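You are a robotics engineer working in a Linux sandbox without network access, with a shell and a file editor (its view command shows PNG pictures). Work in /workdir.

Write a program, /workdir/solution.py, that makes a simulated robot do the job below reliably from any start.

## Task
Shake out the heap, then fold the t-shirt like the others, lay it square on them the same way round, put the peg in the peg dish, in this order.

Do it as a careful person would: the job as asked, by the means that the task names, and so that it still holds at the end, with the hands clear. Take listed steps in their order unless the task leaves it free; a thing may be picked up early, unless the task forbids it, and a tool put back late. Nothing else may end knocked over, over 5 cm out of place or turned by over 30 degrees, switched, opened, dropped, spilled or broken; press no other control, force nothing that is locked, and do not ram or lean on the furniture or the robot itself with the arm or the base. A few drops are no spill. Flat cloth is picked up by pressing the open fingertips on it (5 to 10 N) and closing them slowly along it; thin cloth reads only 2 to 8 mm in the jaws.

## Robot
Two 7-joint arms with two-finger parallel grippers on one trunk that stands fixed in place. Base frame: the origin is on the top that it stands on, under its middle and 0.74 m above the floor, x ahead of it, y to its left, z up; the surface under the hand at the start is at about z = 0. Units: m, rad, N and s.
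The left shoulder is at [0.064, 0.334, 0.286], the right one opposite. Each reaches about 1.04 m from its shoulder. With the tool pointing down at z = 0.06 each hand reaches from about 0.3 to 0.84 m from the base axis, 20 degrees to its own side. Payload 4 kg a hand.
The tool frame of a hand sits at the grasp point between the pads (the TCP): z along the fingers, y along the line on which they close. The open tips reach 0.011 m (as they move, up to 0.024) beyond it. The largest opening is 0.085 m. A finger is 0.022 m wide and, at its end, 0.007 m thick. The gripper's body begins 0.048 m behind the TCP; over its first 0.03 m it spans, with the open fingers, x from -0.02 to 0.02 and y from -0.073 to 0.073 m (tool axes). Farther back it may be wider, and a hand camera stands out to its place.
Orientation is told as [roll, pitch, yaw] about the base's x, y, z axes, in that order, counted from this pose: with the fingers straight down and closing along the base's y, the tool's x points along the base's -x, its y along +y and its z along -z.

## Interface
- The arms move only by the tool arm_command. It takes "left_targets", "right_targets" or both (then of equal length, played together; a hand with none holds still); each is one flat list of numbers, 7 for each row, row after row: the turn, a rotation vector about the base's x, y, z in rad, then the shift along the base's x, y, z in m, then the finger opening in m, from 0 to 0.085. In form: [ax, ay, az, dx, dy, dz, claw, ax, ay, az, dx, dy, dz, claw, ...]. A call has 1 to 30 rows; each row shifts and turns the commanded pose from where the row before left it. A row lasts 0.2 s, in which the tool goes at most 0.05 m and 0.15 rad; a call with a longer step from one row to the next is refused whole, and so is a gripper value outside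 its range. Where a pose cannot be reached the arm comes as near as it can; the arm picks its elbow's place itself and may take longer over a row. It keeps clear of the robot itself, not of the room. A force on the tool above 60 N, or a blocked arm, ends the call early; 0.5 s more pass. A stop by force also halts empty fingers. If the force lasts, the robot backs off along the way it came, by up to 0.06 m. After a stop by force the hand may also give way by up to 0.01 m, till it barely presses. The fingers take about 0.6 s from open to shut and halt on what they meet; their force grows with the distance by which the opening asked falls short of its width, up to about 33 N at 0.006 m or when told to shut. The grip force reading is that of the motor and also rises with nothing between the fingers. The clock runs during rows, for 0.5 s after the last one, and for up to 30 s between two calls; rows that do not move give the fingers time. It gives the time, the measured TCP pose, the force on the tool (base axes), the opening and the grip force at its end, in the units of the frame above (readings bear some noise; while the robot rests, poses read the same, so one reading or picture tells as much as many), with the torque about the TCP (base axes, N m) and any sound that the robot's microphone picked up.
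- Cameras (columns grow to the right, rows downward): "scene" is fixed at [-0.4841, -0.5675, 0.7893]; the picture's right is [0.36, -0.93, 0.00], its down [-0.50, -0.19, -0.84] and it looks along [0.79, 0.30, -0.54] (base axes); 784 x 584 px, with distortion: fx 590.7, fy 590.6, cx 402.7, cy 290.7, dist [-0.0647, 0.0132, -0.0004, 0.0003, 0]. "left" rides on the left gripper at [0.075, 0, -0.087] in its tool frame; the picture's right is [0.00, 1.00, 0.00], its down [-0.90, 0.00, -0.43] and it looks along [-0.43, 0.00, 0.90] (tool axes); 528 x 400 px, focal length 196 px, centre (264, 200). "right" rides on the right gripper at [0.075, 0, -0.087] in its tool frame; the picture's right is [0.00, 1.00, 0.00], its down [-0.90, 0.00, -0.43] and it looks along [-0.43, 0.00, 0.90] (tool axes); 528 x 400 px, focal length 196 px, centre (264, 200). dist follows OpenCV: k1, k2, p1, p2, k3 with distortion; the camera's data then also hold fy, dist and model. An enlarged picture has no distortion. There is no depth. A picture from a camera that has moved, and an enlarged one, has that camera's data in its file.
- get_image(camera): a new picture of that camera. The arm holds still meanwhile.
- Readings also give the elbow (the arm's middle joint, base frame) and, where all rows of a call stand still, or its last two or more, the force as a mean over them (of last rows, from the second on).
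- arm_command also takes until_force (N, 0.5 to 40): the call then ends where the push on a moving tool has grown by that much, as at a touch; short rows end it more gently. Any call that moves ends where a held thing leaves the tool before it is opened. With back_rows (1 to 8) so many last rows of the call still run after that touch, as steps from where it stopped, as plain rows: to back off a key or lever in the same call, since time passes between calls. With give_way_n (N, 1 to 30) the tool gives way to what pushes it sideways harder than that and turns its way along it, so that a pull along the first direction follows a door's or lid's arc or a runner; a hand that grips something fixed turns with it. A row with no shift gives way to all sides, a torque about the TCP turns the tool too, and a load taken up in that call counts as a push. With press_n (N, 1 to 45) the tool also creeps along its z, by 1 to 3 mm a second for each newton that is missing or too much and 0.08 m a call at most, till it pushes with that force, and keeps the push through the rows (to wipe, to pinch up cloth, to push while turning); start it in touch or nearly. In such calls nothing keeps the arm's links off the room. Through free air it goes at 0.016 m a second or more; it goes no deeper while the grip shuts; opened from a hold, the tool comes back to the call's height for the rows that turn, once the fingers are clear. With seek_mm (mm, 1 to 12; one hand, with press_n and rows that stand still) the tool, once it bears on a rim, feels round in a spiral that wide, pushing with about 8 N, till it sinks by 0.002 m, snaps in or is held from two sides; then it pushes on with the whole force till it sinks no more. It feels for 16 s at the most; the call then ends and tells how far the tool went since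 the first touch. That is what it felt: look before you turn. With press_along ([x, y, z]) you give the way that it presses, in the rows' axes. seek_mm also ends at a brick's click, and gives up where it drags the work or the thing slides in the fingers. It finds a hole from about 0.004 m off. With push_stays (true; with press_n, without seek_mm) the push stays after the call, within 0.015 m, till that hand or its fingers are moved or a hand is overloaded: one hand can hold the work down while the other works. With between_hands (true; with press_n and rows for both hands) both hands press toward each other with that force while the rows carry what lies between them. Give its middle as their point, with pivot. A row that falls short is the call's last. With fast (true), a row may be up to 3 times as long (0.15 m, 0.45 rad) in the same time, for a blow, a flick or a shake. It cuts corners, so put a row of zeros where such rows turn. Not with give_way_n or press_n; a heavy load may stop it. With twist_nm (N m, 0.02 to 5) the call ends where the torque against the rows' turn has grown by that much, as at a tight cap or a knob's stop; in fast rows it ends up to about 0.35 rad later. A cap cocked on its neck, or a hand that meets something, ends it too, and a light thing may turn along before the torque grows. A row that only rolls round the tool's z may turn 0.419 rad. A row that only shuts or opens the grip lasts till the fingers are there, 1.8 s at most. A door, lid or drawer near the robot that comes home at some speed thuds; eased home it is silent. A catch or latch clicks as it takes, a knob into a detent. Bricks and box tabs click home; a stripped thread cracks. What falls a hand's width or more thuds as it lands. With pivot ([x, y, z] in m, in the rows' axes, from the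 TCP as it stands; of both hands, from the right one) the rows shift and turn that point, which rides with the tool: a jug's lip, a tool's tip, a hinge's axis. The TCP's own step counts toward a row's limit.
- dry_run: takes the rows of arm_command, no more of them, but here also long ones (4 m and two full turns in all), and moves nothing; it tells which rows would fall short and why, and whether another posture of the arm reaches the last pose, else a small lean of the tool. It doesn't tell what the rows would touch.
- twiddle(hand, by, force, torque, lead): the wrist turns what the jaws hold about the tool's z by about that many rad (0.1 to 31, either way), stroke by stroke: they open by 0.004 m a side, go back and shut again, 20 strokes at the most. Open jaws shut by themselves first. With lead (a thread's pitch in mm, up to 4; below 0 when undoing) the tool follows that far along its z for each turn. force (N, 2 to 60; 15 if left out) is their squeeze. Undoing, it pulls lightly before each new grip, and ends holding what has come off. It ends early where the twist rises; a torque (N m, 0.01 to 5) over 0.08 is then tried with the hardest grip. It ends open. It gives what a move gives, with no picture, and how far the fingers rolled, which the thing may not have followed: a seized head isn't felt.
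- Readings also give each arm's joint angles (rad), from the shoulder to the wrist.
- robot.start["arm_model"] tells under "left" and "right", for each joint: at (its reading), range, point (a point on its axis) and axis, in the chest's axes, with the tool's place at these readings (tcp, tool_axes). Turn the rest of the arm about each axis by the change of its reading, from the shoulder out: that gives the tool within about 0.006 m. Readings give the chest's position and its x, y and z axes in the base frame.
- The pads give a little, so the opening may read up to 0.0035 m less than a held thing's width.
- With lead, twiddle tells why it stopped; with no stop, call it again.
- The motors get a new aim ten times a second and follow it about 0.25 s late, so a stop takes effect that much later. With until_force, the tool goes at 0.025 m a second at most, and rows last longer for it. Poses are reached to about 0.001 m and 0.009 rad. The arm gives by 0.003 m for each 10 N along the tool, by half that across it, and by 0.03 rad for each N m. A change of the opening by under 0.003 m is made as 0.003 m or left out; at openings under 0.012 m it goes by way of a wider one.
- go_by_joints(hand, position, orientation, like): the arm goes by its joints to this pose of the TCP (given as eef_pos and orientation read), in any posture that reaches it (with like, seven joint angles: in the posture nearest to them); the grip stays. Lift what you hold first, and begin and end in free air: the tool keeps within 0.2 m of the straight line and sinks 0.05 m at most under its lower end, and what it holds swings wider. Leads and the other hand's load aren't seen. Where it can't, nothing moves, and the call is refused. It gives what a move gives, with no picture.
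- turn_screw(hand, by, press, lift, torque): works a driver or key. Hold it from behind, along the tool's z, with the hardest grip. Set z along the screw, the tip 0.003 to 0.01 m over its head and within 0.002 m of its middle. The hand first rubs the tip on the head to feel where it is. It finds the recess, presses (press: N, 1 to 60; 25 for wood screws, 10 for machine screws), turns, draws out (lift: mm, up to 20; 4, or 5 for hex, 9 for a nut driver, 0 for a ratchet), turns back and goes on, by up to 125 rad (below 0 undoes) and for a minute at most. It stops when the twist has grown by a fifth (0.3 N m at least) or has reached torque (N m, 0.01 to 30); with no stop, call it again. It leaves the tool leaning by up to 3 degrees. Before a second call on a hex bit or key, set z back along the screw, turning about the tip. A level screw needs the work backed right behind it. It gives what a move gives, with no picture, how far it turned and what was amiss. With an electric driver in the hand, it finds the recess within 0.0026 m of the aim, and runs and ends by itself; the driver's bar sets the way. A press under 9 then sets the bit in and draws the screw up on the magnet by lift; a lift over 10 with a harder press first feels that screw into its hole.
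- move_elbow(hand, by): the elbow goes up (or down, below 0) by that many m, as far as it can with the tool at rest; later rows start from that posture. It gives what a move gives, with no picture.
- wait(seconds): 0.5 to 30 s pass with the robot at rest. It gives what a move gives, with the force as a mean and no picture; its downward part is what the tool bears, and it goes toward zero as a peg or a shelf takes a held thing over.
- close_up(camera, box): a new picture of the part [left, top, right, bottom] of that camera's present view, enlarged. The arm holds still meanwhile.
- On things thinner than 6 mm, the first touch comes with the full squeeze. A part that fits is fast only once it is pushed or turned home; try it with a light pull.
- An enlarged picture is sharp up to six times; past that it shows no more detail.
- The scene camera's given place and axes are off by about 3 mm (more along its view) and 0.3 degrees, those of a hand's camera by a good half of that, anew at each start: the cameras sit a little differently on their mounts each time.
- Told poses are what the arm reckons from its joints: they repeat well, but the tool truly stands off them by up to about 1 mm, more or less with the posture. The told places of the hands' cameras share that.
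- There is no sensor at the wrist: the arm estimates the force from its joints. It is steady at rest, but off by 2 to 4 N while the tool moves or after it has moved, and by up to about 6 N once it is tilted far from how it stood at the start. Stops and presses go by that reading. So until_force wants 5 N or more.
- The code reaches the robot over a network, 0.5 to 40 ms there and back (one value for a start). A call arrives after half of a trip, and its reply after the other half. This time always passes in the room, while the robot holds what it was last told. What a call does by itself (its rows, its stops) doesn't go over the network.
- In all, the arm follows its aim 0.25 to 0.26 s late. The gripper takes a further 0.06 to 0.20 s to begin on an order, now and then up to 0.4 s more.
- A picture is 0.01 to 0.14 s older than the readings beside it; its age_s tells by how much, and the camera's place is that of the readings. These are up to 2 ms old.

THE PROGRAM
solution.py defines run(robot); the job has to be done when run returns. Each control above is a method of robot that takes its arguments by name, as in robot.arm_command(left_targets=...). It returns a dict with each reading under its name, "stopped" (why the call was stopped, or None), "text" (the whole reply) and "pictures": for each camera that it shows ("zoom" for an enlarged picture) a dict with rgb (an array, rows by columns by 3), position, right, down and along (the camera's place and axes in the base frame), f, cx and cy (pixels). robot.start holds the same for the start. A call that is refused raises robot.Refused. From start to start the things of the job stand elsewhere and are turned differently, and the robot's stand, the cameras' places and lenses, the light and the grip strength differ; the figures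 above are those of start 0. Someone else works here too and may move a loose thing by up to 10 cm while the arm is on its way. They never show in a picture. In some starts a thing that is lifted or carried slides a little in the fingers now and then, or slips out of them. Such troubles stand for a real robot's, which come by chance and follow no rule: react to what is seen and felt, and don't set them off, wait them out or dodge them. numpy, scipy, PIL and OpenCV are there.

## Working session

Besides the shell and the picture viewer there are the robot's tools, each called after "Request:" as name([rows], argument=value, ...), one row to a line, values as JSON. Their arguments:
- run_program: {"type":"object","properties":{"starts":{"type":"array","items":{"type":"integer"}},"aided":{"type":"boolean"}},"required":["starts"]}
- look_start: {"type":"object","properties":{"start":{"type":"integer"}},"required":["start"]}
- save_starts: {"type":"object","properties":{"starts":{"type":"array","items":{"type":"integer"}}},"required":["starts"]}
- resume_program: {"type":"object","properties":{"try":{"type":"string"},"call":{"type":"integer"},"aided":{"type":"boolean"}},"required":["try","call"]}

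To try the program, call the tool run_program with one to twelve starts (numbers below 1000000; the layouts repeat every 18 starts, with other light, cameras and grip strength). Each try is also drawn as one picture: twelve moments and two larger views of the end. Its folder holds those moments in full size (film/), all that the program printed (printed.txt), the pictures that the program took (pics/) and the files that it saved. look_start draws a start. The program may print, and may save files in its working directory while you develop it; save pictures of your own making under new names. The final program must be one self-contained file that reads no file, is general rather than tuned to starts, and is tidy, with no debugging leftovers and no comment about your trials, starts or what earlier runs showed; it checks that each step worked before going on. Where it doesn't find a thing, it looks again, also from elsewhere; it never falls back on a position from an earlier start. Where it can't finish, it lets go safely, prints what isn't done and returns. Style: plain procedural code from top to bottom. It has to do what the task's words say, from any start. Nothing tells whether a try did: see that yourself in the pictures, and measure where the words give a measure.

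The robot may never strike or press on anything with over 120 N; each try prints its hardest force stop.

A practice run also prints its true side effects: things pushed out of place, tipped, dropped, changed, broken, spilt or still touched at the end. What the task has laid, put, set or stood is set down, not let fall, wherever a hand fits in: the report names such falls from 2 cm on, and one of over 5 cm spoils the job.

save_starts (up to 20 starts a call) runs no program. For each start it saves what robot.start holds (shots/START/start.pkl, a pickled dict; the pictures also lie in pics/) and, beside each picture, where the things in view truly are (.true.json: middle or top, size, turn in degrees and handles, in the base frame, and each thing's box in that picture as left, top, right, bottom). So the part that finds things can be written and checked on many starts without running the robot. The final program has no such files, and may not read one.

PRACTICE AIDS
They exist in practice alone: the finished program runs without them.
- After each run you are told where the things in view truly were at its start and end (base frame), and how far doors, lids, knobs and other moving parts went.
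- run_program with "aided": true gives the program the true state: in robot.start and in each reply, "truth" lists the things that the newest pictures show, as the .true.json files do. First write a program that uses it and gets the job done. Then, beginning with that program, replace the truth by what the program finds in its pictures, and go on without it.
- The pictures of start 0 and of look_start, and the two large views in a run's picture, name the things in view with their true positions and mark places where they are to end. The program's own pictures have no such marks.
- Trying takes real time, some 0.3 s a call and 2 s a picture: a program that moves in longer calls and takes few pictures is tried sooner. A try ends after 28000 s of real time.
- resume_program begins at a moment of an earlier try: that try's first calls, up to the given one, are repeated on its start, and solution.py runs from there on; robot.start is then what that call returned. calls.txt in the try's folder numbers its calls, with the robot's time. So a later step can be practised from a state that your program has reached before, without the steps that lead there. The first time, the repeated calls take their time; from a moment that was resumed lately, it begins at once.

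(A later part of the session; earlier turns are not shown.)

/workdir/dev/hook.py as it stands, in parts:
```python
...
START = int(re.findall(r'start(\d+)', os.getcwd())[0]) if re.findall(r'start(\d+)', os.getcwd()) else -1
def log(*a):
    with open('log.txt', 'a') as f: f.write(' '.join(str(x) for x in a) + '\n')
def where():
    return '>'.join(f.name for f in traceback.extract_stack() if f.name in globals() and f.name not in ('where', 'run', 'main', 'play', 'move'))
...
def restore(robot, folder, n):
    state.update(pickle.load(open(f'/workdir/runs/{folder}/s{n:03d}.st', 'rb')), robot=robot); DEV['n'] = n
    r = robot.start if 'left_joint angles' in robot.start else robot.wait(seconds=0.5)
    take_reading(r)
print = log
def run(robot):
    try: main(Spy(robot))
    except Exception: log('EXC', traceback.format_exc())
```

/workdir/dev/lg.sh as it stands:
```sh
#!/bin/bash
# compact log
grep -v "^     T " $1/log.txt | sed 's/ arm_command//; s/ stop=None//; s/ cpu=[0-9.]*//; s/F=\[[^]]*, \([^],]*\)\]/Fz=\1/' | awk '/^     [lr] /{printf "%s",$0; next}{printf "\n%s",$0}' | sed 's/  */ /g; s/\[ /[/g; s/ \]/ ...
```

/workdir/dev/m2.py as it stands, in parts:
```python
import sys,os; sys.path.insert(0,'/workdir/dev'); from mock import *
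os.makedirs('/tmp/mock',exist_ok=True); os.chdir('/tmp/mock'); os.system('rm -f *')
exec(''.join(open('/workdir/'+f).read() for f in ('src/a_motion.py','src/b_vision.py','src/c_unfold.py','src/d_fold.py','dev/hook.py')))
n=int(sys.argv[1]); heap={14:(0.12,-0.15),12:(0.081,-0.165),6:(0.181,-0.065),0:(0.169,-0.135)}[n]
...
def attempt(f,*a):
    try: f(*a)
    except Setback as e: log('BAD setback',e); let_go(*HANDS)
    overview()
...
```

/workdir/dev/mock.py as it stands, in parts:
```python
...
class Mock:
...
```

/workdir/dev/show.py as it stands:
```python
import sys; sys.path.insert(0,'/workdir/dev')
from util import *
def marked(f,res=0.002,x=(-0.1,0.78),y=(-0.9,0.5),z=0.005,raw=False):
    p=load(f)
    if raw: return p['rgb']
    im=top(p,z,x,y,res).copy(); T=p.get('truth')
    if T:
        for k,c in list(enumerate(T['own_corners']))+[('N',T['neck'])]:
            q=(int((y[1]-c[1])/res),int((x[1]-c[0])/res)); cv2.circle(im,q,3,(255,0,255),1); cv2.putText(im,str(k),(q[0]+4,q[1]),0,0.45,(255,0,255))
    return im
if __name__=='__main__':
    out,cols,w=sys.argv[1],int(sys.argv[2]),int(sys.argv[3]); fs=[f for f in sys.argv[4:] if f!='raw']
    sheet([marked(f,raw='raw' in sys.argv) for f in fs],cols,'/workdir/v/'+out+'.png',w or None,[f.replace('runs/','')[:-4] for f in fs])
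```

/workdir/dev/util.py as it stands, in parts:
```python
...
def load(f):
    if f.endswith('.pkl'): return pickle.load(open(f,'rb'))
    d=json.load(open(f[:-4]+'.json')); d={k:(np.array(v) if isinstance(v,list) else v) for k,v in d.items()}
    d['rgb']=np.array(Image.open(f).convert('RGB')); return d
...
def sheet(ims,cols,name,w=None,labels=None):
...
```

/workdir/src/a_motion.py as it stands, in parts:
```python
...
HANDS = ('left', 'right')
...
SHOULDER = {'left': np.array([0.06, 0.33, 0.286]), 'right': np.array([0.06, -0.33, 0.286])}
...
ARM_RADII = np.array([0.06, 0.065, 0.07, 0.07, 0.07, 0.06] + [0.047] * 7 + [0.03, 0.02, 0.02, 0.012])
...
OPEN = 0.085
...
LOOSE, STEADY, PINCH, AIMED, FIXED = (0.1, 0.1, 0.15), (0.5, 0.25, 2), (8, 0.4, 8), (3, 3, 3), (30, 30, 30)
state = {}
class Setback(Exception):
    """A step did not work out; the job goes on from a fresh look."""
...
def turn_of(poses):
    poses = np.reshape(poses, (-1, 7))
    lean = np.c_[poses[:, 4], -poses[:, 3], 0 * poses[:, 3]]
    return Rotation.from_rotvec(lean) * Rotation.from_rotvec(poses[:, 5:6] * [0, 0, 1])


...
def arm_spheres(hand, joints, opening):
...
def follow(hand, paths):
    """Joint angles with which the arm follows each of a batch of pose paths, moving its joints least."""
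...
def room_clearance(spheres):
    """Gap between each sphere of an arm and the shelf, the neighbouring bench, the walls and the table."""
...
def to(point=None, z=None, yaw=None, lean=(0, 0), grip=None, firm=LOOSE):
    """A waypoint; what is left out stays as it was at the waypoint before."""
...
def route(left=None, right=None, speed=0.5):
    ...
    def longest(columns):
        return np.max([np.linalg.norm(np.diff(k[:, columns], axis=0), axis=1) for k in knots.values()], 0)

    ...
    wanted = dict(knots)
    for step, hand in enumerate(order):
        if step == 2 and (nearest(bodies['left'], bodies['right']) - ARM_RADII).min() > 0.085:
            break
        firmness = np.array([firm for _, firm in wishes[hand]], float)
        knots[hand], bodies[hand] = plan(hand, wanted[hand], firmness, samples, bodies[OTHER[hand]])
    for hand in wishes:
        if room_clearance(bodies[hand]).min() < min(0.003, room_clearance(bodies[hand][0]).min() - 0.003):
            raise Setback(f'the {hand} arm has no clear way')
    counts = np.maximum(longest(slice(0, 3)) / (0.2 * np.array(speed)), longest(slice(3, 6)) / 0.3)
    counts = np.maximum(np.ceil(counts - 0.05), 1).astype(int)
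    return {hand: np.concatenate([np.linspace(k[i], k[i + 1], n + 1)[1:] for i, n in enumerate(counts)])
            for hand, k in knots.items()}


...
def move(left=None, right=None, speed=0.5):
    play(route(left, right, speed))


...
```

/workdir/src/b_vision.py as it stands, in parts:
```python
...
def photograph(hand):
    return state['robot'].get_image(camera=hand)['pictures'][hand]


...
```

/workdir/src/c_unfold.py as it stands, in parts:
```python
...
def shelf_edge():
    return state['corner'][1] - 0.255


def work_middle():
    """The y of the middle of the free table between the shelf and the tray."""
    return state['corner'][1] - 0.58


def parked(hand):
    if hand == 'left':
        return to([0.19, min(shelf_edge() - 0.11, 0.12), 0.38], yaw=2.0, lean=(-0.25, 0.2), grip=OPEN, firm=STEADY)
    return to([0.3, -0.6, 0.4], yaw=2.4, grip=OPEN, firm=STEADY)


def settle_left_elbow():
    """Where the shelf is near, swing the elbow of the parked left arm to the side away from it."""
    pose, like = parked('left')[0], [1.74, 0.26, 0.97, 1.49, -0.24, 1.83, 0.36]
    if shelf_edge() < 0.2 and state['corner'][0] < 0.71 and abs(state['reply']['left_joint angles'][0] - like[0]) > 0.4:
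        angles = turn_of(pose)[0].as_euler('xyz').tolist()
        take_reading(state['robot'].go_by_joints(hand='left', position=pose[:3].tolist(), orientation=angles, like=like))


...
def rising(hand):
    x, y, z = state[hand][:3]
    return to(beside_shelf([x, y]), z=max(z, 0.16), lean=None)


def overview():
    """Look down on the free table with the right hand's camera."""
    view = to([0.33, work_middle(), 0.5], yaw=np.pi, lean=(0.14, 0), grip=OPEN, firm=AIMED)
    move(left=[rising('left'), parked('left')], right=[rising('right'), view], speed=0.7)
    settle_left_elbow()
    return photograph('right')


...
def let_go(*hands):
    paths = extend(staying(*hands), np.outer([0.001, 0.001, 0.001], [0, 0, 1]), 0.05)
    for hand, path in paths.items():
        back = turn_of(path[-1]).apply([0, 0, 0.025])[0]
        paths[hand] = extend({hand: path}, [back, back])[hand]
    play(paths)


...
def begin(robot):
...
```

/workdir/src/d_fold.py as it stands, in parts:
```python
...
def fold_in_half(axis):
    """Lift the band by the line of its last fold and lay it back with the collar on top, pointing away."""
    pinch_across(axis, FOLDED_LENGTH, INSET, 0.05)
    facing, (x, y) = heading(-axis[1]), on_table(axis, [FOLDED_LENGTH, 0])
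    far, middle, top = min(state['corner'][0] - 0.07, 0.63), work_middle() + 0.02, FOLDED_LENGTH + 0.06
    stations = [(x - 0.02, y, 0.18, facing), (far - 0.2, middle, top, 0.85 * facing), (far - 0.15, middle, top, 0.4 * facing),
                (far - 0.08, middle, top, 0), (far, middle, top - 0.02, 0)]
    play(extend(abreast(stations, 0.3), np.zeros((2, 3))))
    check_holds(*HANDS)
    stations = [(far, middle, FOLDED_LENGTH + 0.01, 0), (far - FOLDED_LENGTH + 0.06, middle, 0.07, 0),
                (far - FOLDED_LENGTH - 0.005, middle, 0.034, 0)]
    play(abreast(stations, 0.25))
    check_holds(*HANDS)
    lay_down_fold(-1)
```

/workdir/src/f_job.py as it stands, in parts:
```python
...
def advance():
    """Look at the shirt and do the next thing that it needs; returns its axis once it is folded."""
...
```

```bash
cd /workdir; cat > dev/m3.py <<'E'
import sys,os; sys.path.insert(0,'/workdir/dev'); from mock import *
os.makedirs('/tmp/mock',exist_ok=True); os.chdir('/tmp/mock'); os.system('rm -f *')
src=''.join(open('/workdir/'+f).read() for f in ('src/a_motion.py','src/b_vision.py','src/c_unfold.py','src/d_fold.py','dev/hook.py'))
src=src.replace("raise Setback(f'the {hand} arm has no clear way')","c=room_clearance(bodies[hand]); i=np.unravel_index(c.argmin(),c.shape); log('BAD noway',hand,c.min(),i,c.shape,bodies[hand][i])")
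src=src.replace("    counts = np.maximum(longest(slice(0, 3)) / (0.2","""    if 'fold_in_half' in where():
        for hand in wishes:
            q=follow(hand,np.concatenate([np.linspace(knots[hand][i],knots[hand][i+1],9)[1:] for i in range(len(samples))])[None])[0][7::8]
            for k,qq in zip(knots[hand][1:],q): log('KNOT',hand[0],k[:6].round(2),qq.round(2))
    counts = np.maximum(longest(slice(0, 3)) / (0.2""")
exec(src)
n=int(sys.argv[1])
def attempt(f,*a):
    try: f(*a)
    except Setback as e: log('BAD setback',e); let_go(*HANDS)
    overview()
def main(robot):
    begin(robot); overview()
    A=np.array
    far=state['corner'][0]-0.09; y=shelf_edge()-0.03
    attempt(fold_in_half,(A([min(far+0.005,0.6)-0.143,y+0.06]),A([0,-1.0])))
run(Mock(n,globals()))
E
for n in 12 0; do python dev/m3.py $n; echo == $n; grep -E "KNOT|BAD|!! ok" /tmp/mock/log.txt | sed "s/'err': 0.0, //g" | cut -c1-170; done
```

```text
== 12
     !! ok dt=2.1 arm=0.342 {'left': {'room': 0.057, 'j6': 1.543, 'lim': 0.354}, 'right': {'room': 0.18, 'j6': 1.226, 'lim': 0.545}}
     !! ok dt=1.5 arm=0.157 {'left': {'room': 0.081, 'j6': 1.548, 'lim': 0.174}, 'right': {'room': 0.188, 'j6': 1.254, 'lim': 0.266}}
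     !! ok swing 0.51 e=0.000 
KNOT r [ 0.55 -0.15  0.15  0.44 -0.13  3.13] [ 0.64  0.49  0.14  1.9   0.56  0.5  -0.99]
KNOT r [ 0.55 -0.15  0.06  0.37 -0.01  3.14] [ 0.5   0.65  0.08  1.96  0.54  0.22 -0.95]
KNOT r [ 0.55 -0.15  0.04  0.35 -0.01  3.14] [ 0.49  0.71  0.08  1.95  0.54  0.19 -0.96]
KNOT l [ 0.29 -0.15  0.15  0.28 -0.33  3.11] [ 1.85  0.63  0.96  1.94 -0.87  0.52 -0.38]
KNOT l [ 0.29 -0.15  0.06  0.04 -0.03  3.14] [ 1.63  0.92  0.86  1.61 -0.8   0.95 -0.5 ]
KNOT l [ 0.29 -0.15  0.04  0.02 -0.    3.14] [ 1.6   0.97  0.83  1.58 -0.82  0.96 -0.5 ]
     !! ok dt=2.8 arm=0.132 {'left': {'room': 0.086, 'j6': 0.528, 'lim': 0.297}, 'right': {'room': 0.03, 'j6': 0.154, 'lim': 0.358}}
     !! ok dt=2.1 arm=0.136 {'left': {'room': 0.094, 'j6': 0.962, 'lim': 0.969}, 'right': {'room': 0.031, 'j6': 0.154, 'lim': 0.57}}
KNOT r [ 0.52 -0.15  0.18  0.35 -0.14  3.14] [ 0.54  0.43 -0.01  1.83  0.46  0.7  -0.87]
KNOT r [ 0.5  -0.16  0.42  0.53 -0.11  2.9 ] [ 0.61  0.08 -0.01  1.55  0.42  1.16 -0.96]
KNOT r [ 0.5  -0.23  0.42  0.32 -0.14  2.2 ] [ 0.49  0.13  0.12  1.41  0.24  1.35 -1.33]
KNOT r [ 0.49 -0.26  0.42  0.25  0.01  1.58] [ 0.38  0.12  0.23  1.4   0.01  1.38 -1.73]
KNOT r [ 0.57 -0.26  0.4   0.43 -0.01  1.57] [ 0.38  0.19  0.24  1.44  0.04  1.09 -1.74]
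KNOT l [ 0.27 -0.15  0.18  0.08 -0.19  3.14] [ 1.78  0.66  1.    1.67 -0.74  0.98 -0.54]
KNOT l [ 0.25 -0.1   0.42 -0.01 -0.34  2.9 ] [ 1.89  0.25  1.14  1.38 -0.48  1.43 -0.54]
KNOT l [ 0.35 -0.02  0.42  0.11 -0.14  2.2 ] [ 1.58  0.3   1.02  1.27 -0.31  1.54  0.32]
KNOT l [ 0.49 -0.    0.42  0.31 -0.04  1.58] [ 1.24  0.45  0.89  1.08 -0.24  1.46  1.1 ]
KNOT l [ 0.57 -0.    0.4   0.42  0.01  1.57] [ 1.12  0.57  0.88  1.   -0.27  1.35  1.17]
     !! ok dt=4.3 arm=0.130 {'left': {'room': 0.036, 'j6': 0.961, 'lim': 0.521}, 'right': {'room': 0.032, 'j6': 0.225, 'lim': 0.575}}
KNOT r [ 0.57 -0.26  0.37  0.44 -0.05  1.57] [ 0.41  0.19  0.24  1.54  0.1   1.   -1.79]
KNOT r [ 0.27 -0.26  0.07 -0.15 -0.27  1.57] [ 0.65  0.46  0.15  2.33  0.17  0.63 -2.22]
KNOT r [ 0.21 -0.26  0.03 -0.27 -0.36  1.58] [ 0.75  0.64  0.11  2.38  0.11  0.56 -2.32]
KNOT l [ 0.57  0.    0.37  0.38 -0.06  1.57] [ 1.11  0.55  0.87  1.12 -0.33  1.26  1.2 ]
KNOT l [0.27 0.   0.07 0.02 0.18 1.57] [ 1.56  0.72  0.73  1.9  -0.44  0.86  0.95]
KNOT l [0.21 0.   0.03 0.03 0.2  1.57] [ 1.7   0.77  0.68  1.98 -0.5   0.76  0.85]
     !! BAD dt=2.9 arm=0.124 {'left': {'room': 0.034, 'j6': 0.765, 'lim': 0.553}, 'right': {'room': 0.033, 'j6': 0.568, 'lim': 0.153}}
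     !! BAD dt=1.9 arm=0.124 {'left': {'room': 0.103, 'j6': 0.765, 'lim': 0.523}, 'right': {'room': 0.086, 'j6': 0.547, 'lim': 0.066}}
     !! ok dt=2.0 arm=0.129 {'left': {'room': 0.08, 'j6': 0.913, 'lim': 0.261}, 'right': {'room': 0.145, 'j6': 0.781, 'lim': 0.117}}
== 0
     !! ok dt=2.1 arm=0.369 {'left': {'room': 0.058, 'j6': 1.538, 'lim': 0.32}, 'right': {'room': 0.128, 'j6': 1.209, 'lim': 0.681}}
     !! ok dt=1.5 arm=0.157 {'left': {'room': 0.117, 'j6': 1.542, 'lim': 0.188}, 'right': {'room': 0.277, 'j6': 1.29, 'lim': 0.266}}
KNOT r [ 0.59 -0.16  0.15  0.02 -0.04  3.14] [ 0.3   0.71 -0.06  1.36  0.09  1.07 -0.39]
KNOT r [ 0.59 -0.16  0.06 -0.03 -0.    3.14] [ 0.27  0.86 -0.08  1.38  0.06  0.94 -0.36]
KNOT r [ 0.59 -0.16  0.04 -0.04 -0.    3.14] [ 0.26  0.9  -0.08  1.38  0.06  0.91 -0.36]
KNOT l [ 0.33 -0.16  0.15  0.03 -0.01  3.1 ] [ 1.37  0.74  0.54  1.38 -0.38  1.09 -0.75]
KNOT l [ 0.33 -0.16  0.06 -0.02  0.    3.14] [ 1.31  0.88  0.48  1.42 -0.47  0.97 -0.71]
KNOT l [ 0.33 -0.16  0.04 -0.04  0.    3.14] [ 1.29  0.92  0.45  1.42 -0.49  0.93 -0.69]
     !! ok dt=2.6 arm=0.133 {'left': {'room': 0.091, 'j6': 0.919, 'lim': 0.26}, 'right': {'room': 0.035, 'j6': 0.871, 'lim': 0.354}}
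     !! ok dt=2.1 arm=0.175 {'left': {'room': 0.091, 'j6': 0.919, 'lim': 1.108}, 'right': {'room': 0.04, 'j6': 0.871, 'lim': 1.136}}
KNOT r [ 0.57 -0.16  0.18 -0.03 -0.04  3.14] [ 0.3   0.67 -0.06  1.33  0.07  1.19 -0.38]
KNOT r [ 0.56 -0.16  0.42  0.21 -0.01  2.9 ] [ 0.38  0.36  0.    1.07  0.09  1.51 -0.61]
KNOT r [ 0.56 -0.24  0.42  0.1  -0.02  2.2 ] [ 0.29  0.41  0.15  0.99 -0.02  1.65 -1.1 ]
KNOT r [ 0.55 -0.26  0.42  0.02  0.08  1.58] [ 0.22  0.44  0.25  0.94 -0.19  1.74 -1.59]
KNOT r [ 0.63 -0.26  0.4   0.13  0.07  1.57] [ 0.19  0.57  0.25  0.8  -0.21  1.65 -1.59]
KNOT l [ 0.31 -0.16  0.18 -0.11 -0.08  3.14] [ 1.3   0.68  0.49  1.36 -0.47  1.19 -0.72]
KNOT l [ 0.3  -0.1   0.42 -0.1  -0.25  2.89] [ 1.21  0.35  0.49  1.12 -0.41  1.6  -0.54]
KNOT l [ 0.4  -0.03  0.42 -0.   -0.16  2.2 ] [ 0.97  0.39  0.42  1.04 -0.29  1.66  0.32]
KNOT l [ 0.55 -0.    0.42  0.14 -0.2   1.58] [ 0.67  0.55  0.32  0.78 -0.3   1.62  1.1 ]
KNOT l [ 0.63 -0.    0.4   0.21 -0.28  1.57] [ 0.55  0.67  0.29  0.67 -0.37  1.52  1.18]
     !! ok dt=4.3 arm=0.135 {'left': {'room': 0.055, 'j6': 0.952, 'lim': 0.392}, 'right': {'room': 0.042, 'j6': 0.909, 'lim': 0.295}}
KNOT r [ 0.63 -0.26  0.37  0.17  0.07  1.57] [ 0.22  0.52  0.26  0.99 -0.2   1.48 -1.57]
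KNOT r [ 0.33 -0.26  0.07 -0.21 -0.04  1.57] [ 0.4   0.49  0.23  2.19 -0.17  0.69 -1.62]
KNOT r [ 0.26 -0.26  0.03 -0.25 -0.06  1.57] [ 0.43  0.57  0.18  2.37 -0.22  0.48 -1.62]
KNOT l [ 0.63 -0.    0.37  0.22 -0.24  1.58] [ 0.61  0.66  0.33  0.78 -0.34  1.43  1.19]
KNOT l [ 0.33 -0.    0.07 -0.17  0.27  1.57] [ 1.11  0.8   0.34  1.56 -0.2   1.14  0.84]
KNOT l [ 0.26 -0.    0.03 -0.17  0.33  1.57] [ 1.24  0.85  0.32  1.66 -0.22  1.05  0.74]
     !! ok dt=2.9 arm=0.142 {'left': {'room': 0.055, 'j6': 1.054, 'lim': 0.554}, 'right': {'room': 0.052, 'j6': 0.478, 'lim': 0.165}}
     !! ok dt=1.9 arm=0.142 {'left': {'room': 0.093, 'j6': 1.043, 'lim': 0.808}, 'right': {'room': 0.09, 'j6': 0.448, 'lim': 0.059}}
     !! ok dt=1.9 arm=0.143 {'left': {'room': 0.132, 'j6': 1.153, 'lim': 0.223}, 'right': {'room': 0.151, 'j6': 0.68, 'lim': 0.118}}
```

```bash
cd /workdir; cat > dev/chain.py <<'E'
import numpy as np
def sim(rows,L=0.30,drag=0.5,T=0.2,tau=0.07,mu=0.9,ground=0.05,N=12,trace=False):
    # rows: (B,K,2) absolute hand x,z ; first is the start
    rows=np.asarray(rows,float); B,K,_=rows.shape; dt=0.002; l=L/N
    P=rows[:,:1]+np.c_[np.zeros(N+1),-l*np.arange(N+1)]; V=np.zeros_like(P); h1=rows[:,0].copy(); h2=h1.copy(); out=[]
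    for s in range(int(((K-1)*T+0.7)/dt)):
        u=min(s*dt/T,K-1-1e-9); k=int(u); g=rows[:,k]+(rows[:,k+1]-rows[:,k])*(u-k)
        h1+=(g-h1)*dt/tau; h2+=(h1-h2)*dt/tau
        V[...,1]-=9.81*dt; V*=1-drag*dt; Q=P+V*dt; Q[:,0]=h2
        for it in range(12):
            for o in (0,1):
                a=np.arange(o,N,2); d=Q[:,a+1]-Q[:,a]; n=np.linalg.norm(d,axis=-1,keepdims=True); c=d*(1-l/n)*0.5
                Q[:,a]+=c; Q[:,a+1]-=c; Q[:,0]=h2
        pen=np.maximum(ground-Q[...,1],0); Q[...,1]+=pen; dx=Q[...,0]-P[...,0]; Q[...,0]-=np.clip(dx,-mu*pen,mu*pen)
        V=(Q-P)/dt; P=Q
        if trace and s%25==0: out.append(P.copy())
    return (P,np.array(out)) if trace else P
if __name__=='__main__':
    np.set_printoptions(precision=3,suppress=True,linewidth=200)
    c={'a':[(.2,.375),(.1,.375),(0,.375),(.03,.295),(.09,.195),(.13,.125)],
       'b':[(.2,.39),(.1,.39),(0,.38),(0.0,.28),(.06,.18),(.12,.11)],
       'c':[(.24,.39),(.12,.39),(0,.38),(0.02,.25),(.08,.15),(.12,.11)],
       'd':[(.24,.39),(.12,.39),(0,.38),(0.0,.35),(.06,.22),(.12,.12)],
       'e':[(.16,.39),(.08,.39),(0,.38),(0.02,.28),(.07,.18),(.12,.12)],
       'f':[(.2,.39),(.1,.39),(0,.34),(0.03,.22),(.09,.14),(.12,.12)]}
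    for drag in (0.3,2):
      for T in (0.2,0.26):
        P,tr=sim(list(c.values()),drag=drag,T=T,trace=True)
        print(drag,T,{k:(round(float(p[-1,0]),3),round(float(p[:,0].min()),3)) for k,p in zip(c,P)}, tr[:,:,-1,0].min(0))
E
python dev/chain.py
```

```text
0.3 0.2 {'a': (-0.058, -0.083), 'b': (-0.046, -0.096), 'c': (-0.04, -0.09), 'd': (-0.123, -0.123), 'e': (-0.029, -0.079), 'f': (0.045, -0.055)} [-0.069 -0.049 -0.04  -0.188 -0.031  0.044]
0.3 0.26 {'a': (-0.08, -0.08), 'b': (-0.098, -0.123), 'c': (-0.098, -0.123), 'd': (-0.095, -0.095), 'e': (-0.078, -0.103), 'f': (-0.001, -0.076)} [-0.119 -0.106 -0.118 -0.151 -0.085 -0.002]
2 0.2 {'a': (0.002, -0.048), 'b': (0.018, -0.057), 'c': (0.038, -0.062), 'd': (-0.118, -0.118), 'e': (0.013, -0.062), 'f': (0.094, -0.031)} [ 0.002  0.018  0.037 -0.128  0.01   0.082]
2 0.26 {'a': (-0.04, -0.065), 'b': (-0.037, -0.087), 'c': (-0.024, -0.074), 'd': (-0.091, -0.091), 'e': (-0.033, -0.083), 'f': (0.042, -0.058)} [-0.04  -0.038 -0.026 -0.108 -0.034  0.038]
```

```bash
cd /workdir; cat > dev/m5.py <<'E'
import sys,os; sys.path.insert(0,'/workdir/dev'); from mock import *
exec(open('/workdir/src/a_motion.py').read())
np.set_printoptions(precision=2,suppress=True,linewidth=220)
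from scipy.optimize import minimize
def body(h,p,lean,yaw,psi):
    T=turn_of(np.r_[p,lean,yaw,0]).as_matrix()[0]@kin.R0; q=kin.aik(h,np.array(p),T,psi); w=p-0.3095*T[:,2]
    return q,arm_spheres(h,q[None],np.array([0.]))[0],np.linalg.norm(w-SHOULDER[h])
def dense(h,s):
    pts=np.r_[[SHOULDER[h]*[1,1,0.1]],[SHOULDER[h]],s[5:6],s[9:10]]; 
    return np.r_[np.concatenate([np.linspace(a,b,12) for a,b in zip(pts,pts[1:])]),s[10:]], np.r_[[0.05]*12,[0.055]*12,[0.047]*12,ARM_RADII[10:]]
for yp in (-0.66,):
  for z in (0.38,0.3,0.22,0.14,0.08):
    for psi_r in (0,-0.5,-1.0):
      def geo(v):
        ql,sl,dl=body('left',np.array([v[0],yp+0.125,z]),v[1:3],np.pi/2,v[3]); qr,sr,dr=body('right',np.array([v[0],yp-0.125,z]),v[4:6],np.pi/2,psi_r)
        a,ra=dense('left',sl); b,rb=dense('right',sr)
        gap=(np.linalg.norm(a[:,None]-b,axis=-1)-ra[:,None]-rb).min()
        return np.r_[gap-0.03,0.72-dl,1.9-ql[5],1.9-qr[5],1.45-np.linalg.norm(v[1:3]),dr-0.3],ql,qr
      best=None
      for l0 in ([-0.7,-0.8],[-0.9,-1.0],[-0.4,-0.9]):
        r=minimize(lambda v:v[0]+0.002*v[3]**2+0.01*(v[4]**2+v[5]**2),[0.15,*l0,0,0,0],constraints={'type':'ineq','fun':lambda v:geo(v)[0]},method='SLSQP',options=dict(maxiter=60,eps=1e-3))
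        if geo(r.x)[0].min()>-0.003 and (best is None or r.x[0]<best[0]): best=r.x
      print(yp,z,psi_r,best if best is None else (round(best[0],3),best[1:],*geo(best)[1:]))
E
python dev/m5.py
```

```text
-0.66 0.38 0 (np.float64(-0.036), array([-1.19, -0.82, -0.  , -0.33, -0.89]), array([ 1.35,  1.21,  0.  ,  0.41, -1.46,  1.19,  0.61]), array([-1.61, -0.15, -0.  ,  2.18,  0.94,  0.31, -0.75]))
-0.66 0.38 -0.5 (np.float64(-0.471), array([-0.76, -1.24, -0.  , -0.17, -0.15]), array([ 2.12,  1.21,  0.  ,  0.41, -0.  ,  0.07, -0.55]), array([-2.43,  1.01, -0.5 ,  0.01,  0.5 ,  1.9 ,  0.86]))
-0.66 0.38 -1.0 (np.float64(-0.471), array([-0.75, -1.24, -0.  ,  1.19, -1.54]), array([ 2.12,  1.21,  0.  ,  0.41,  0.13,  0.07, -0.67]), array([-2.83,  1.6 , -1.  ,  0.01, -0.96,  1.9 ,  0.81]))
-0.66 0.3 0 (np.float64(-0.01), array([-1.2 , -0.81, -0.  , -0.12, -0.73]), array([ 1.31,  1.32,  0.  ,  0.41, -1.5 ,  1.23,  0.72]), array([-1.71, -0.02,  0.  ,  2.19,  0.07,  0.22,  0.08]))
-0.66 0.3 -0.5 (np.float64(-0.031), array([-1.13, -0.75, -0.  ,  0.22, -0.86]), array([ 1.34,  1.29,  0.  ,  0.41, -1.39,  1.19,  0.64]), array([ 2.92,  0.39, -1.52,  2.22, -0.65,  0.2 ,  1.02]))
-0.66 0.3 -1.0 (np.float64(-0.491), array([-0.78, -1.23,  0.03,  1.05, -1.78]), array([ 2.13,  1.32, -0.03,  0.41,  2.94,  0.04,  2.81]), array([-2.83,  1.75, -1.  ,  0.01, -1.04,  1.85,  1.1 ]))
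-0.66 0.22 0 (np.float64(-0.026), array([-1.18, -0.76, -0.  , -0.  ,  0.03]), array([ 1.33,  1.41,  0.  ,  0.41, -1.48,  1.21,  0.78]), array([-1.75,  0.46,  0.  ,  1.55,  0.01,  1.16,  0.18]))
-0.66 0.22 -0.5 (np.float64(-0.026), array([-1.18, -0.76, -0.  , -0.  , -0.  ]), array([ 1.33,  1.41,  0.  ,  0.41, -1.48,  1.21,  0.78]), array([-2.31,  0.58, -0.89,  1.58,  0.47,  1.22, -0.24]))
-0.66 0.22 -1.0 (np.float64(-0.026), array([-1.18, -0.76, -0.  , -0.  , -0.  ]), array([ 1.33,  1.41,  0.  ,  0.41, -1.48,  1.21,  0.78]), array([-2.49,  0.85, -1.43,  1.58,  0.85,  1.46, -0.56]))
-0.66 0.14 0 (np.float64(-0.018), array([-1.1 , -0.75, -0.  , -0.  , -0.  ]), array([ 1.33,  1.5 ,  0.  ,  0.41, -1.45,  1.16,  0.86]), array([-1.74,  0.54, -0.  ,  1.71,  0.  ,  0.89,  0.17]))
-0.66 0.14 -0.5 (np.float64(-0.018), array([-1.1 , -0.75, -0.  , -0.  , -0.  ]), array([ 1.33,  1.5 ,  0.  ,  0.41, -1.45,  1.16,  0.86]), array([-2.25,  0.67, -0.81,  1.71,  0.56,  1.01, -0.33]))
-0.66 0.14 -1.0 (np.float64(-0.018), array([-1.1 , -0.75, -0.  , -0.  , -0.  ]), array([ 1.33,  1.5 ,  0.  ,  0.41, -1.45,  1.16,  0.86]), array([-2.46,  0.95, -1.35,  1.71,  0.96,  1.31, -0.67]))
-0.66 0.08 0 (np.float64(-0.008), array([-0.88, -0.66, -0.  , -0.  , -0.  ]), array([ 1.36,  1.49,  0.  ,  0.41, -1.2 ,  1.06,  0.76]), array([-1.72,  0.64, -0.  ,  1.77,  0.  ,  0.73,  0.15]))
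-0.66 0.08 -0.5 (np.float64(-0.008), array([-0.88, -0.66, -0.  , -0.  , -0.  ]), array([ 1.36,  1.49,  0.  ,  0.41, -1.2 ,  1.06,  0.76]), array([-2.19,  0.76, -0.75,  1.77,  0.66,  0.87, -0.43]))
-0.66 0.08 -1.0 (np.float64(-0.008), array([-0.88, -0.66, -0.  , -0.  , -0.  ]), array([ 1.36,  1.49,  0.  ,  0.41, -1.2 ,  1.06,  0.76]), array([-2.41,  1.04, -1.27,  1.77,  1.07,  1.21, -0.76]))
```

```bash
cd /workdir; python - <<'E'
s=open('src/c_unfold.py').read()
s=s.replace("""    if shelf_edge() < 0.2 and state['corner'][0] < 0.71 and abs(state['reply']['left_joint angles'][0] - like[0]) > 0.4:
""","""    least = 1.35 if state['corner'][0] < 0.71 else 0.3
    if not least < state['reply']['left_joint angles'][0] < 2.15:
""")
s=s.replace('''"""Where the shelf is near, swing the elbow of the parked left arm to the side away from it."""''','''"""Swing the elbow of the parked left arm back to the side away from the shelf, if it has drifted."""''')
open('src/c_unfold.py','w').write(s)
s=open('src/d_fold.py').read()
s=s.replace("0.63), work_middle() + 0.02, FOLDED","0.63), work_middle() + 0.045, FOLDED")
open('src/d_fold.py','w').write(s)
E
cat > dev/main3.py <<'E'
def main(robot):
    restore(robot, *{23: ('010_start23', 48), 25: ('010_start25', 64)}[START])
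    advance()
    move(left=[rising('left'), parked('left')], right=[rising('right'), to([0.25, state['corner'][1] - 1.07, 0.42], yaw=np.pi, lean=(0.1, 0), grip=OPEN, firm=AIMED)], speed=0.7)
    photograph('right')
    log(advance())
E
./mk.sh src/a_motion.py src/b_vision.py src/c_unfold.py src/d_fold.py src/f_job.py dev/hook.py dev/main3.py; sed -i 's/^    log(advance())/    look()/' solution.py; python -c "import ast;ast.parse(open('solution.py').read())"; nproc
cat > dev/opt.py <<'E'
import sys; sys.path.insert(0,'/workdir/dev')
from chain import *
np.set_printoptions(precision=3,suppress=True,linewidth=200)
rng=np.random.default_rng(0)
x0=np.array([.08,.04,0,.04,.08,.04,0,0,.02,.06,.1]); z0=np.array([.39]*7+[.36,.28,.2,.13])
m=np.r_[x0,z0[5:-1]]; sd=np.r_[[0.015]*11,[0.02]*5]
def rows(v):
    x=np.clip(v[:,:11],0,0.1); x[:,-1]=0.1; z=np.c_[np.full((len(v),5),0.39),np.minimum(v[:,11:],0.39),np.full(len(v),0.13)]
    return np.stack([x,z],-1)
for it in range(14):
    v=m+sd*rng.standard_normal((120,len(m))); v[0]=m; R=rows(v); d=abs(np.diff(R,axis=1))
    res=[sim(R,L=L,drag=dr,T=T,N=8) for L,dr,T in ((0.29,0.3,0.21),(0.31,1.5,0.2),(0.30,0.6,0.2))]
    tip=np.array([P[:,-1,0] for P in res]); fold=np.array([P[:,-1,0]-P[:,:,0].min(1) for P in res])
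    cost=tip.max(0)+3*fold.max(0)+3*np.maximum(d[...,0]-0.05,0).sum(1)+3*np.maximum(d[...,1]-0.085,0).sum(1)+0.03*d[...,0].sum(1)
    b=np.argsort(cost)[:14]; m=v[b].mean(0); sd=0.7*v[b].std(0)+0.3*sd
    print(it,cost[b[0]],tip[:,b[0]],R[b[0]].T,flush=True)
E
OMP_NUM_THREADS=1 nohup python dev/opt.py > /tmp/opt.txt 2>&1 &
```

```text
2
```

Request:
resume_program(try="010_start23", call=48, aided=true)

```text
start 23: the program ran to its end; ended at 148 s after 14 calls; force stops 0; side effects: none; picture: runs/011_start23/film.png
truly, at the start (base frame, m): blue work t-shirt middle [0.169, -0.085, 0.041], its own corners (two of the hem, then the upper outer ends) [[0.074, -0.097, 0.009], [0.177, -0.063, 0.001], [0.082, -0.192, 0.008], [0.095, -0.021, 0.001]], the middle of its top edge [0.274, -0.119, 0.004], 12% lying open; peg middle [0.449, -0.557, 0.009], turned -61.0 degrees; peg dish top [0.498, -0.689, 0.004], turned -61.0 degrees; peg dish middle [0.498, -0.689, 0.015], turned -61.0 degrees; folded work t-shirt middle [0.175, -0.601, 0.033], turned -86.0 degrees; folded work t-shirt middle [0.188, -0.593, 0.013], turned -88.0 degrees; shirt tray middle [0.18, -0.598, 0.013], turned -87.0 degrees
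truly, at the end (base frame, m): blue work t-shirt middle [0.416, -0.059, 0.012], its own corners (two of the hem, then the upper outer ends) [[0.565, 0.098, 0.008], [0.549, -0.238, 0.013], [0.504, -0.174, 0.014], [0.547, -0.013, 0.005]], the middle of its top edge [0.589, -0.082, 0.002], 33% lying open; peg middle [0.449, -0.557, 0.009], turned -61.0 degrees; peg dish top [0.498, -0.689, 0.004], turned -61.0 degrees; laundry tote middle [0.521, 0.405, 0.423], turned -93.0 degrees
```

```bash
cd /workdir; dev/lg.sh runs/011_start23 | cut -c1-260; ls runs/011_start23; python dev/show.py a 2 700 raw runs/011_start23/p*.pkl; tail -3 /tmp/opt.txt
```

```text
#49 [1243s t=120.2] advance>look>overview rows=2 l [0.19 0.119 0.38] o=[0.04 -0.15 2.] Fz=-0.3 w=0.0851 f=0.1 q=[0.83 -0.27 -0.08 1.86 -0.08 1.4 0.24] r [0.33 -0.097 0.5] o=[0.14 0. 3.14] Fz=-1.4 w=0.0851 f=0.0 q=[0.47 0.08 -0.36 1.17 0.13 1.8 -0.79]
#50 [1243s t=0.0] get_image advance>look>overview>photograph 
#51 [1244s t=0.0] close_up advance>look>enlarge 
SEE area 0.179 collar (array([0.444, 0.269]), array([0.023, -1.]))
SEE logo True shape (array([0.439, 0.269]), array([0.014, -1.])) 0.6832367034202758 0.023630864411312902
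#52 [1256s t=123.1] advance>fold_in_half>pinch_across>pinch rows=10 l [0.316 -0.093 0.024] o=[-0.1 -0. 3.16] Fz=7.1 w=0.0507 f=0.5 q=[1.02 0.82 0.09 1.62 -0.22 0.77 -0.81] r [0.575 -0.089 0.024] o=[-0.06 -0. 3.16] Fz=5.5 w=0.0503 f=0.5 q=[0.3 0.96 -0.23 1.31 0
#53 [1310s t=127.0] advance>fold_in_half>pinch_across>pinch rows=8 l [0.317 -0.094 0.028] o=[-0.1 -0.01 3.15] Fz=2.2 w=0.0033 f=32.9 q=[1.02 0.82 0.09 1.62 -0.22 0.78 -0.81] r [0.575 -0.088 0.028] o=[-0.06 0. 3.16] Fz=1.6 w=0.0041 f=32.6 q=[0.3 0.96 -0.24 1.3 
#54 [1371s t=131.6] advance>fold_in_half rows=18 l [0.629 0.078 0.398] o=[0.21 -0.09 1.56] Fz=-0.3 w=0.003 f=32.7 q=[0.15 0.73 -0.87 0.69 0.64 1.66 0.9] r [0.63 -0.182 0.398] o=[0.13 0.12 1.57] Fz=-3.0 w=0.0037 f=33.2 q=[0.23 0.61 0.06 0.73 -0.12 1.67 -1.78]
#55 [1412s t=134.6] advance>fold_in_half rows=12 l [0.265 0.079 0.035] o=[-0.06 0.23 1.56] Fz=0.3 w=0.003 f=32.8 q=[0.49 0.79 -0.7 2.03 0.74 0.86 -0.1] r [0.266 -0.182 0.036] o=[-0.25 -0.18 1.57] Fz=4.1 w=0.0037 f=33.0 q=[0.64 0.61 0.02 2.2 -0.01 0.62 -2.18]
#56 [1437s t=136.7] advance>fold_in_half>lay_down_fold rows=7 l [0.225 0.079 0.084] o=[-0.05 0.23 1.56] Fz=-0.2 w=0.0296 f=0.1 q=[0.5 0.66 -0.79 2.07 0.61 0.93 -0.1] r [0.225 -0.182 0.084] o=[-0.23 -0.17 1.56] Fz=-2.5 w=0.0296 f=0.2 q=[0.71 0.45 0.02 2.26 -0.0
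#57 [1444s t=140.4] rows=7 l [0.19 0.118 0.38] o=[0.05 0.16 2.] Fz=-0.1 w=0.0851 f=0.0 q=[0.17 -0.09 -0.87 1.68 0.05 1.62 0.1] r [0.25 -0.588 0.419] o=[0.09 -0.04 3.12] Fz=-1.2 w=0.0851 f=0.0 q=[0.71 -0.4 1.16 1.57 0.36 1.64 0.46]
#58 [1446s t=0.0] get_image photograph 
#59 [1450s t=143.3] look>overview rows=5 l [0.19 0.118 0.38] o=[-0.05 0.05 2.] Fz=-0.8 w=0.0851 f=0.1 q=[0.13 -0.12 -0.74 1.7 -0.08 1.6 0.28] r [0.331 -0.098 0.5] o=[0.13 0.01 3.15] Fz=-0.8 w=0.0851 f=0.1 q=[0.83 0.06 0.05 1.18 0.08 1.8 -0.74]
#60 [1456s t=148.2] go_by_joints look>overview>settle_left_elbow rows=0 l [0.19 0.118 0.38] o=[-0.05 0.06 2.] Fz=-0.2 w=0.0851 f=0.1 q=[1.75 0.07 0.91 1.63 -0.11 1.78 0.3]
#61 [1457s t=0.0] get_image look>overview>photograph 
#62 [1458s t=0.0] close_up look>enlarge 
calls.txt
film
film.png
log.txt
p050_overview_right.pkl
p051_look_rightz.pkl
p058_x_right.pkl
p061_overview_right.pkl
p062_look_rightz.pkl
pics
printed.txt
s049.st
s050.st
s051.st
s052.st
s053.st
s054.st
s055.st
s056.st
s057.st
s058.st
s059.st
s060.st
s061.st
s062.st
solution.py
 [0.39  0.39  0.39  0.39  0.39  0.39  0.336 0.378 0.294 0.214 0.13 ]]
13 -0.07514609170230392 [-0.085 -0.085 -0.105] [[0.07  0.029 0.009 0.052 0.086 0.046 0.    0.016 0.019 0.053 0.1  ]
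 [0.39  0.39  0.39  0.39  0.39  0.39  0.335 0.38  0.295 0.213 0.13 ]]
```

View /workdir/runs/011_start23/film.png

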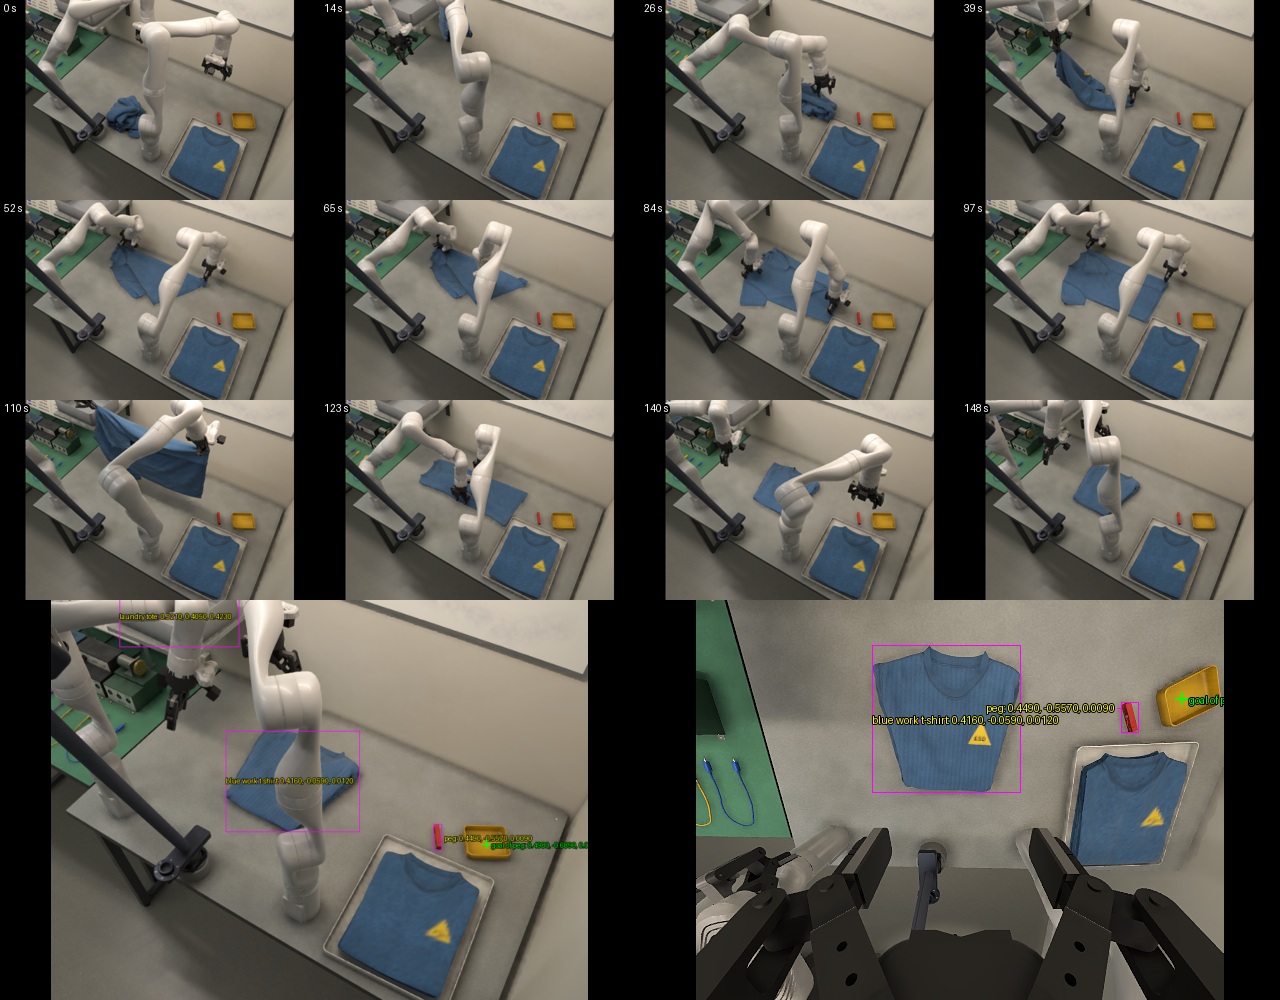

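```bash
cd /workdir; python - <<'E'
import sys; sys.path.insert(0,'dev')
from show import *
d='runs/011_start23/'
sheet([load(d+'p051_look_rightz.pkl')['rgb'],load(d+'p062_look_rightz.pkl')['rgb'],marked(d+'p051_look_rightz.pkl',0.0012,(0.15,0.7),(-0.48,0.34)),marked(d+'p062_look_rightz.pkl',0.0012,(0.15,0.7),(-0.48,0.34))],2,'v/a.png',700)
E
grep "^     T" runs/011_start23/log.txt | cut -c1-400
```

```text
     T {'centre': [0.441, -0.054, 0.008], 'top_z': 0.029, 'own_corners': [[0.39, -0.409, 0.002], [0.52, -0.426, 0.002], [0.407, 0.093, 0.001], [0.504, 0.141, 0.006]], 'lies_open': 0.52, 'neck': [0.443, 0.253, 0.002]}
     T {'centre': [0.441, -0.054, 0.008], 'top_z': 0.029, 'own_corners': [[0.39, -0.409, 0.002], [0.52, -0.426, 0.002], [0.407, 0.093, 0.001], [0.504, 0.141, 0.006]], 'lies_open': 0.52, 'neck': [0.443, 0.253, 0.002]}
     T {'centre': [0.416, -0.059, 0.012], 'top_z': 0.042, 'own_corners': [[0.565, 0.098, 0.008], [0.549, -0.238, 0.013], [0.504, -0.174, 0.014], [0.547, -0.013, 0.005]], 'lies_open': 0.33, 'neck': [0.589, -0.082, 0.002]}
     T {'centre': [0.416, -0.059, 0.012], 'top_z': 0.042, 'own_corners': [[0.565, 0.098, 0.008], [0.549, -0.238, 0.013], [0.504, -0.174, 0.014], [0.547, -0.013, 0.005]], 'lies_open': 0.33, 'neck': [0.589, -0.082, 0.002]}
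     T {'centre': [0.416, -0.059, 0.012], 'top_z': 0.042, 'own_corners': [[0.565, 0.098, 0.008], [0.549, -0.238, 0.013], [0.504, -0.174, 0.014], [0.547, -0.013, 0.005]], 'lies_open': 0.33, 'neck': [0.589, -0.082, 0.002]}
```

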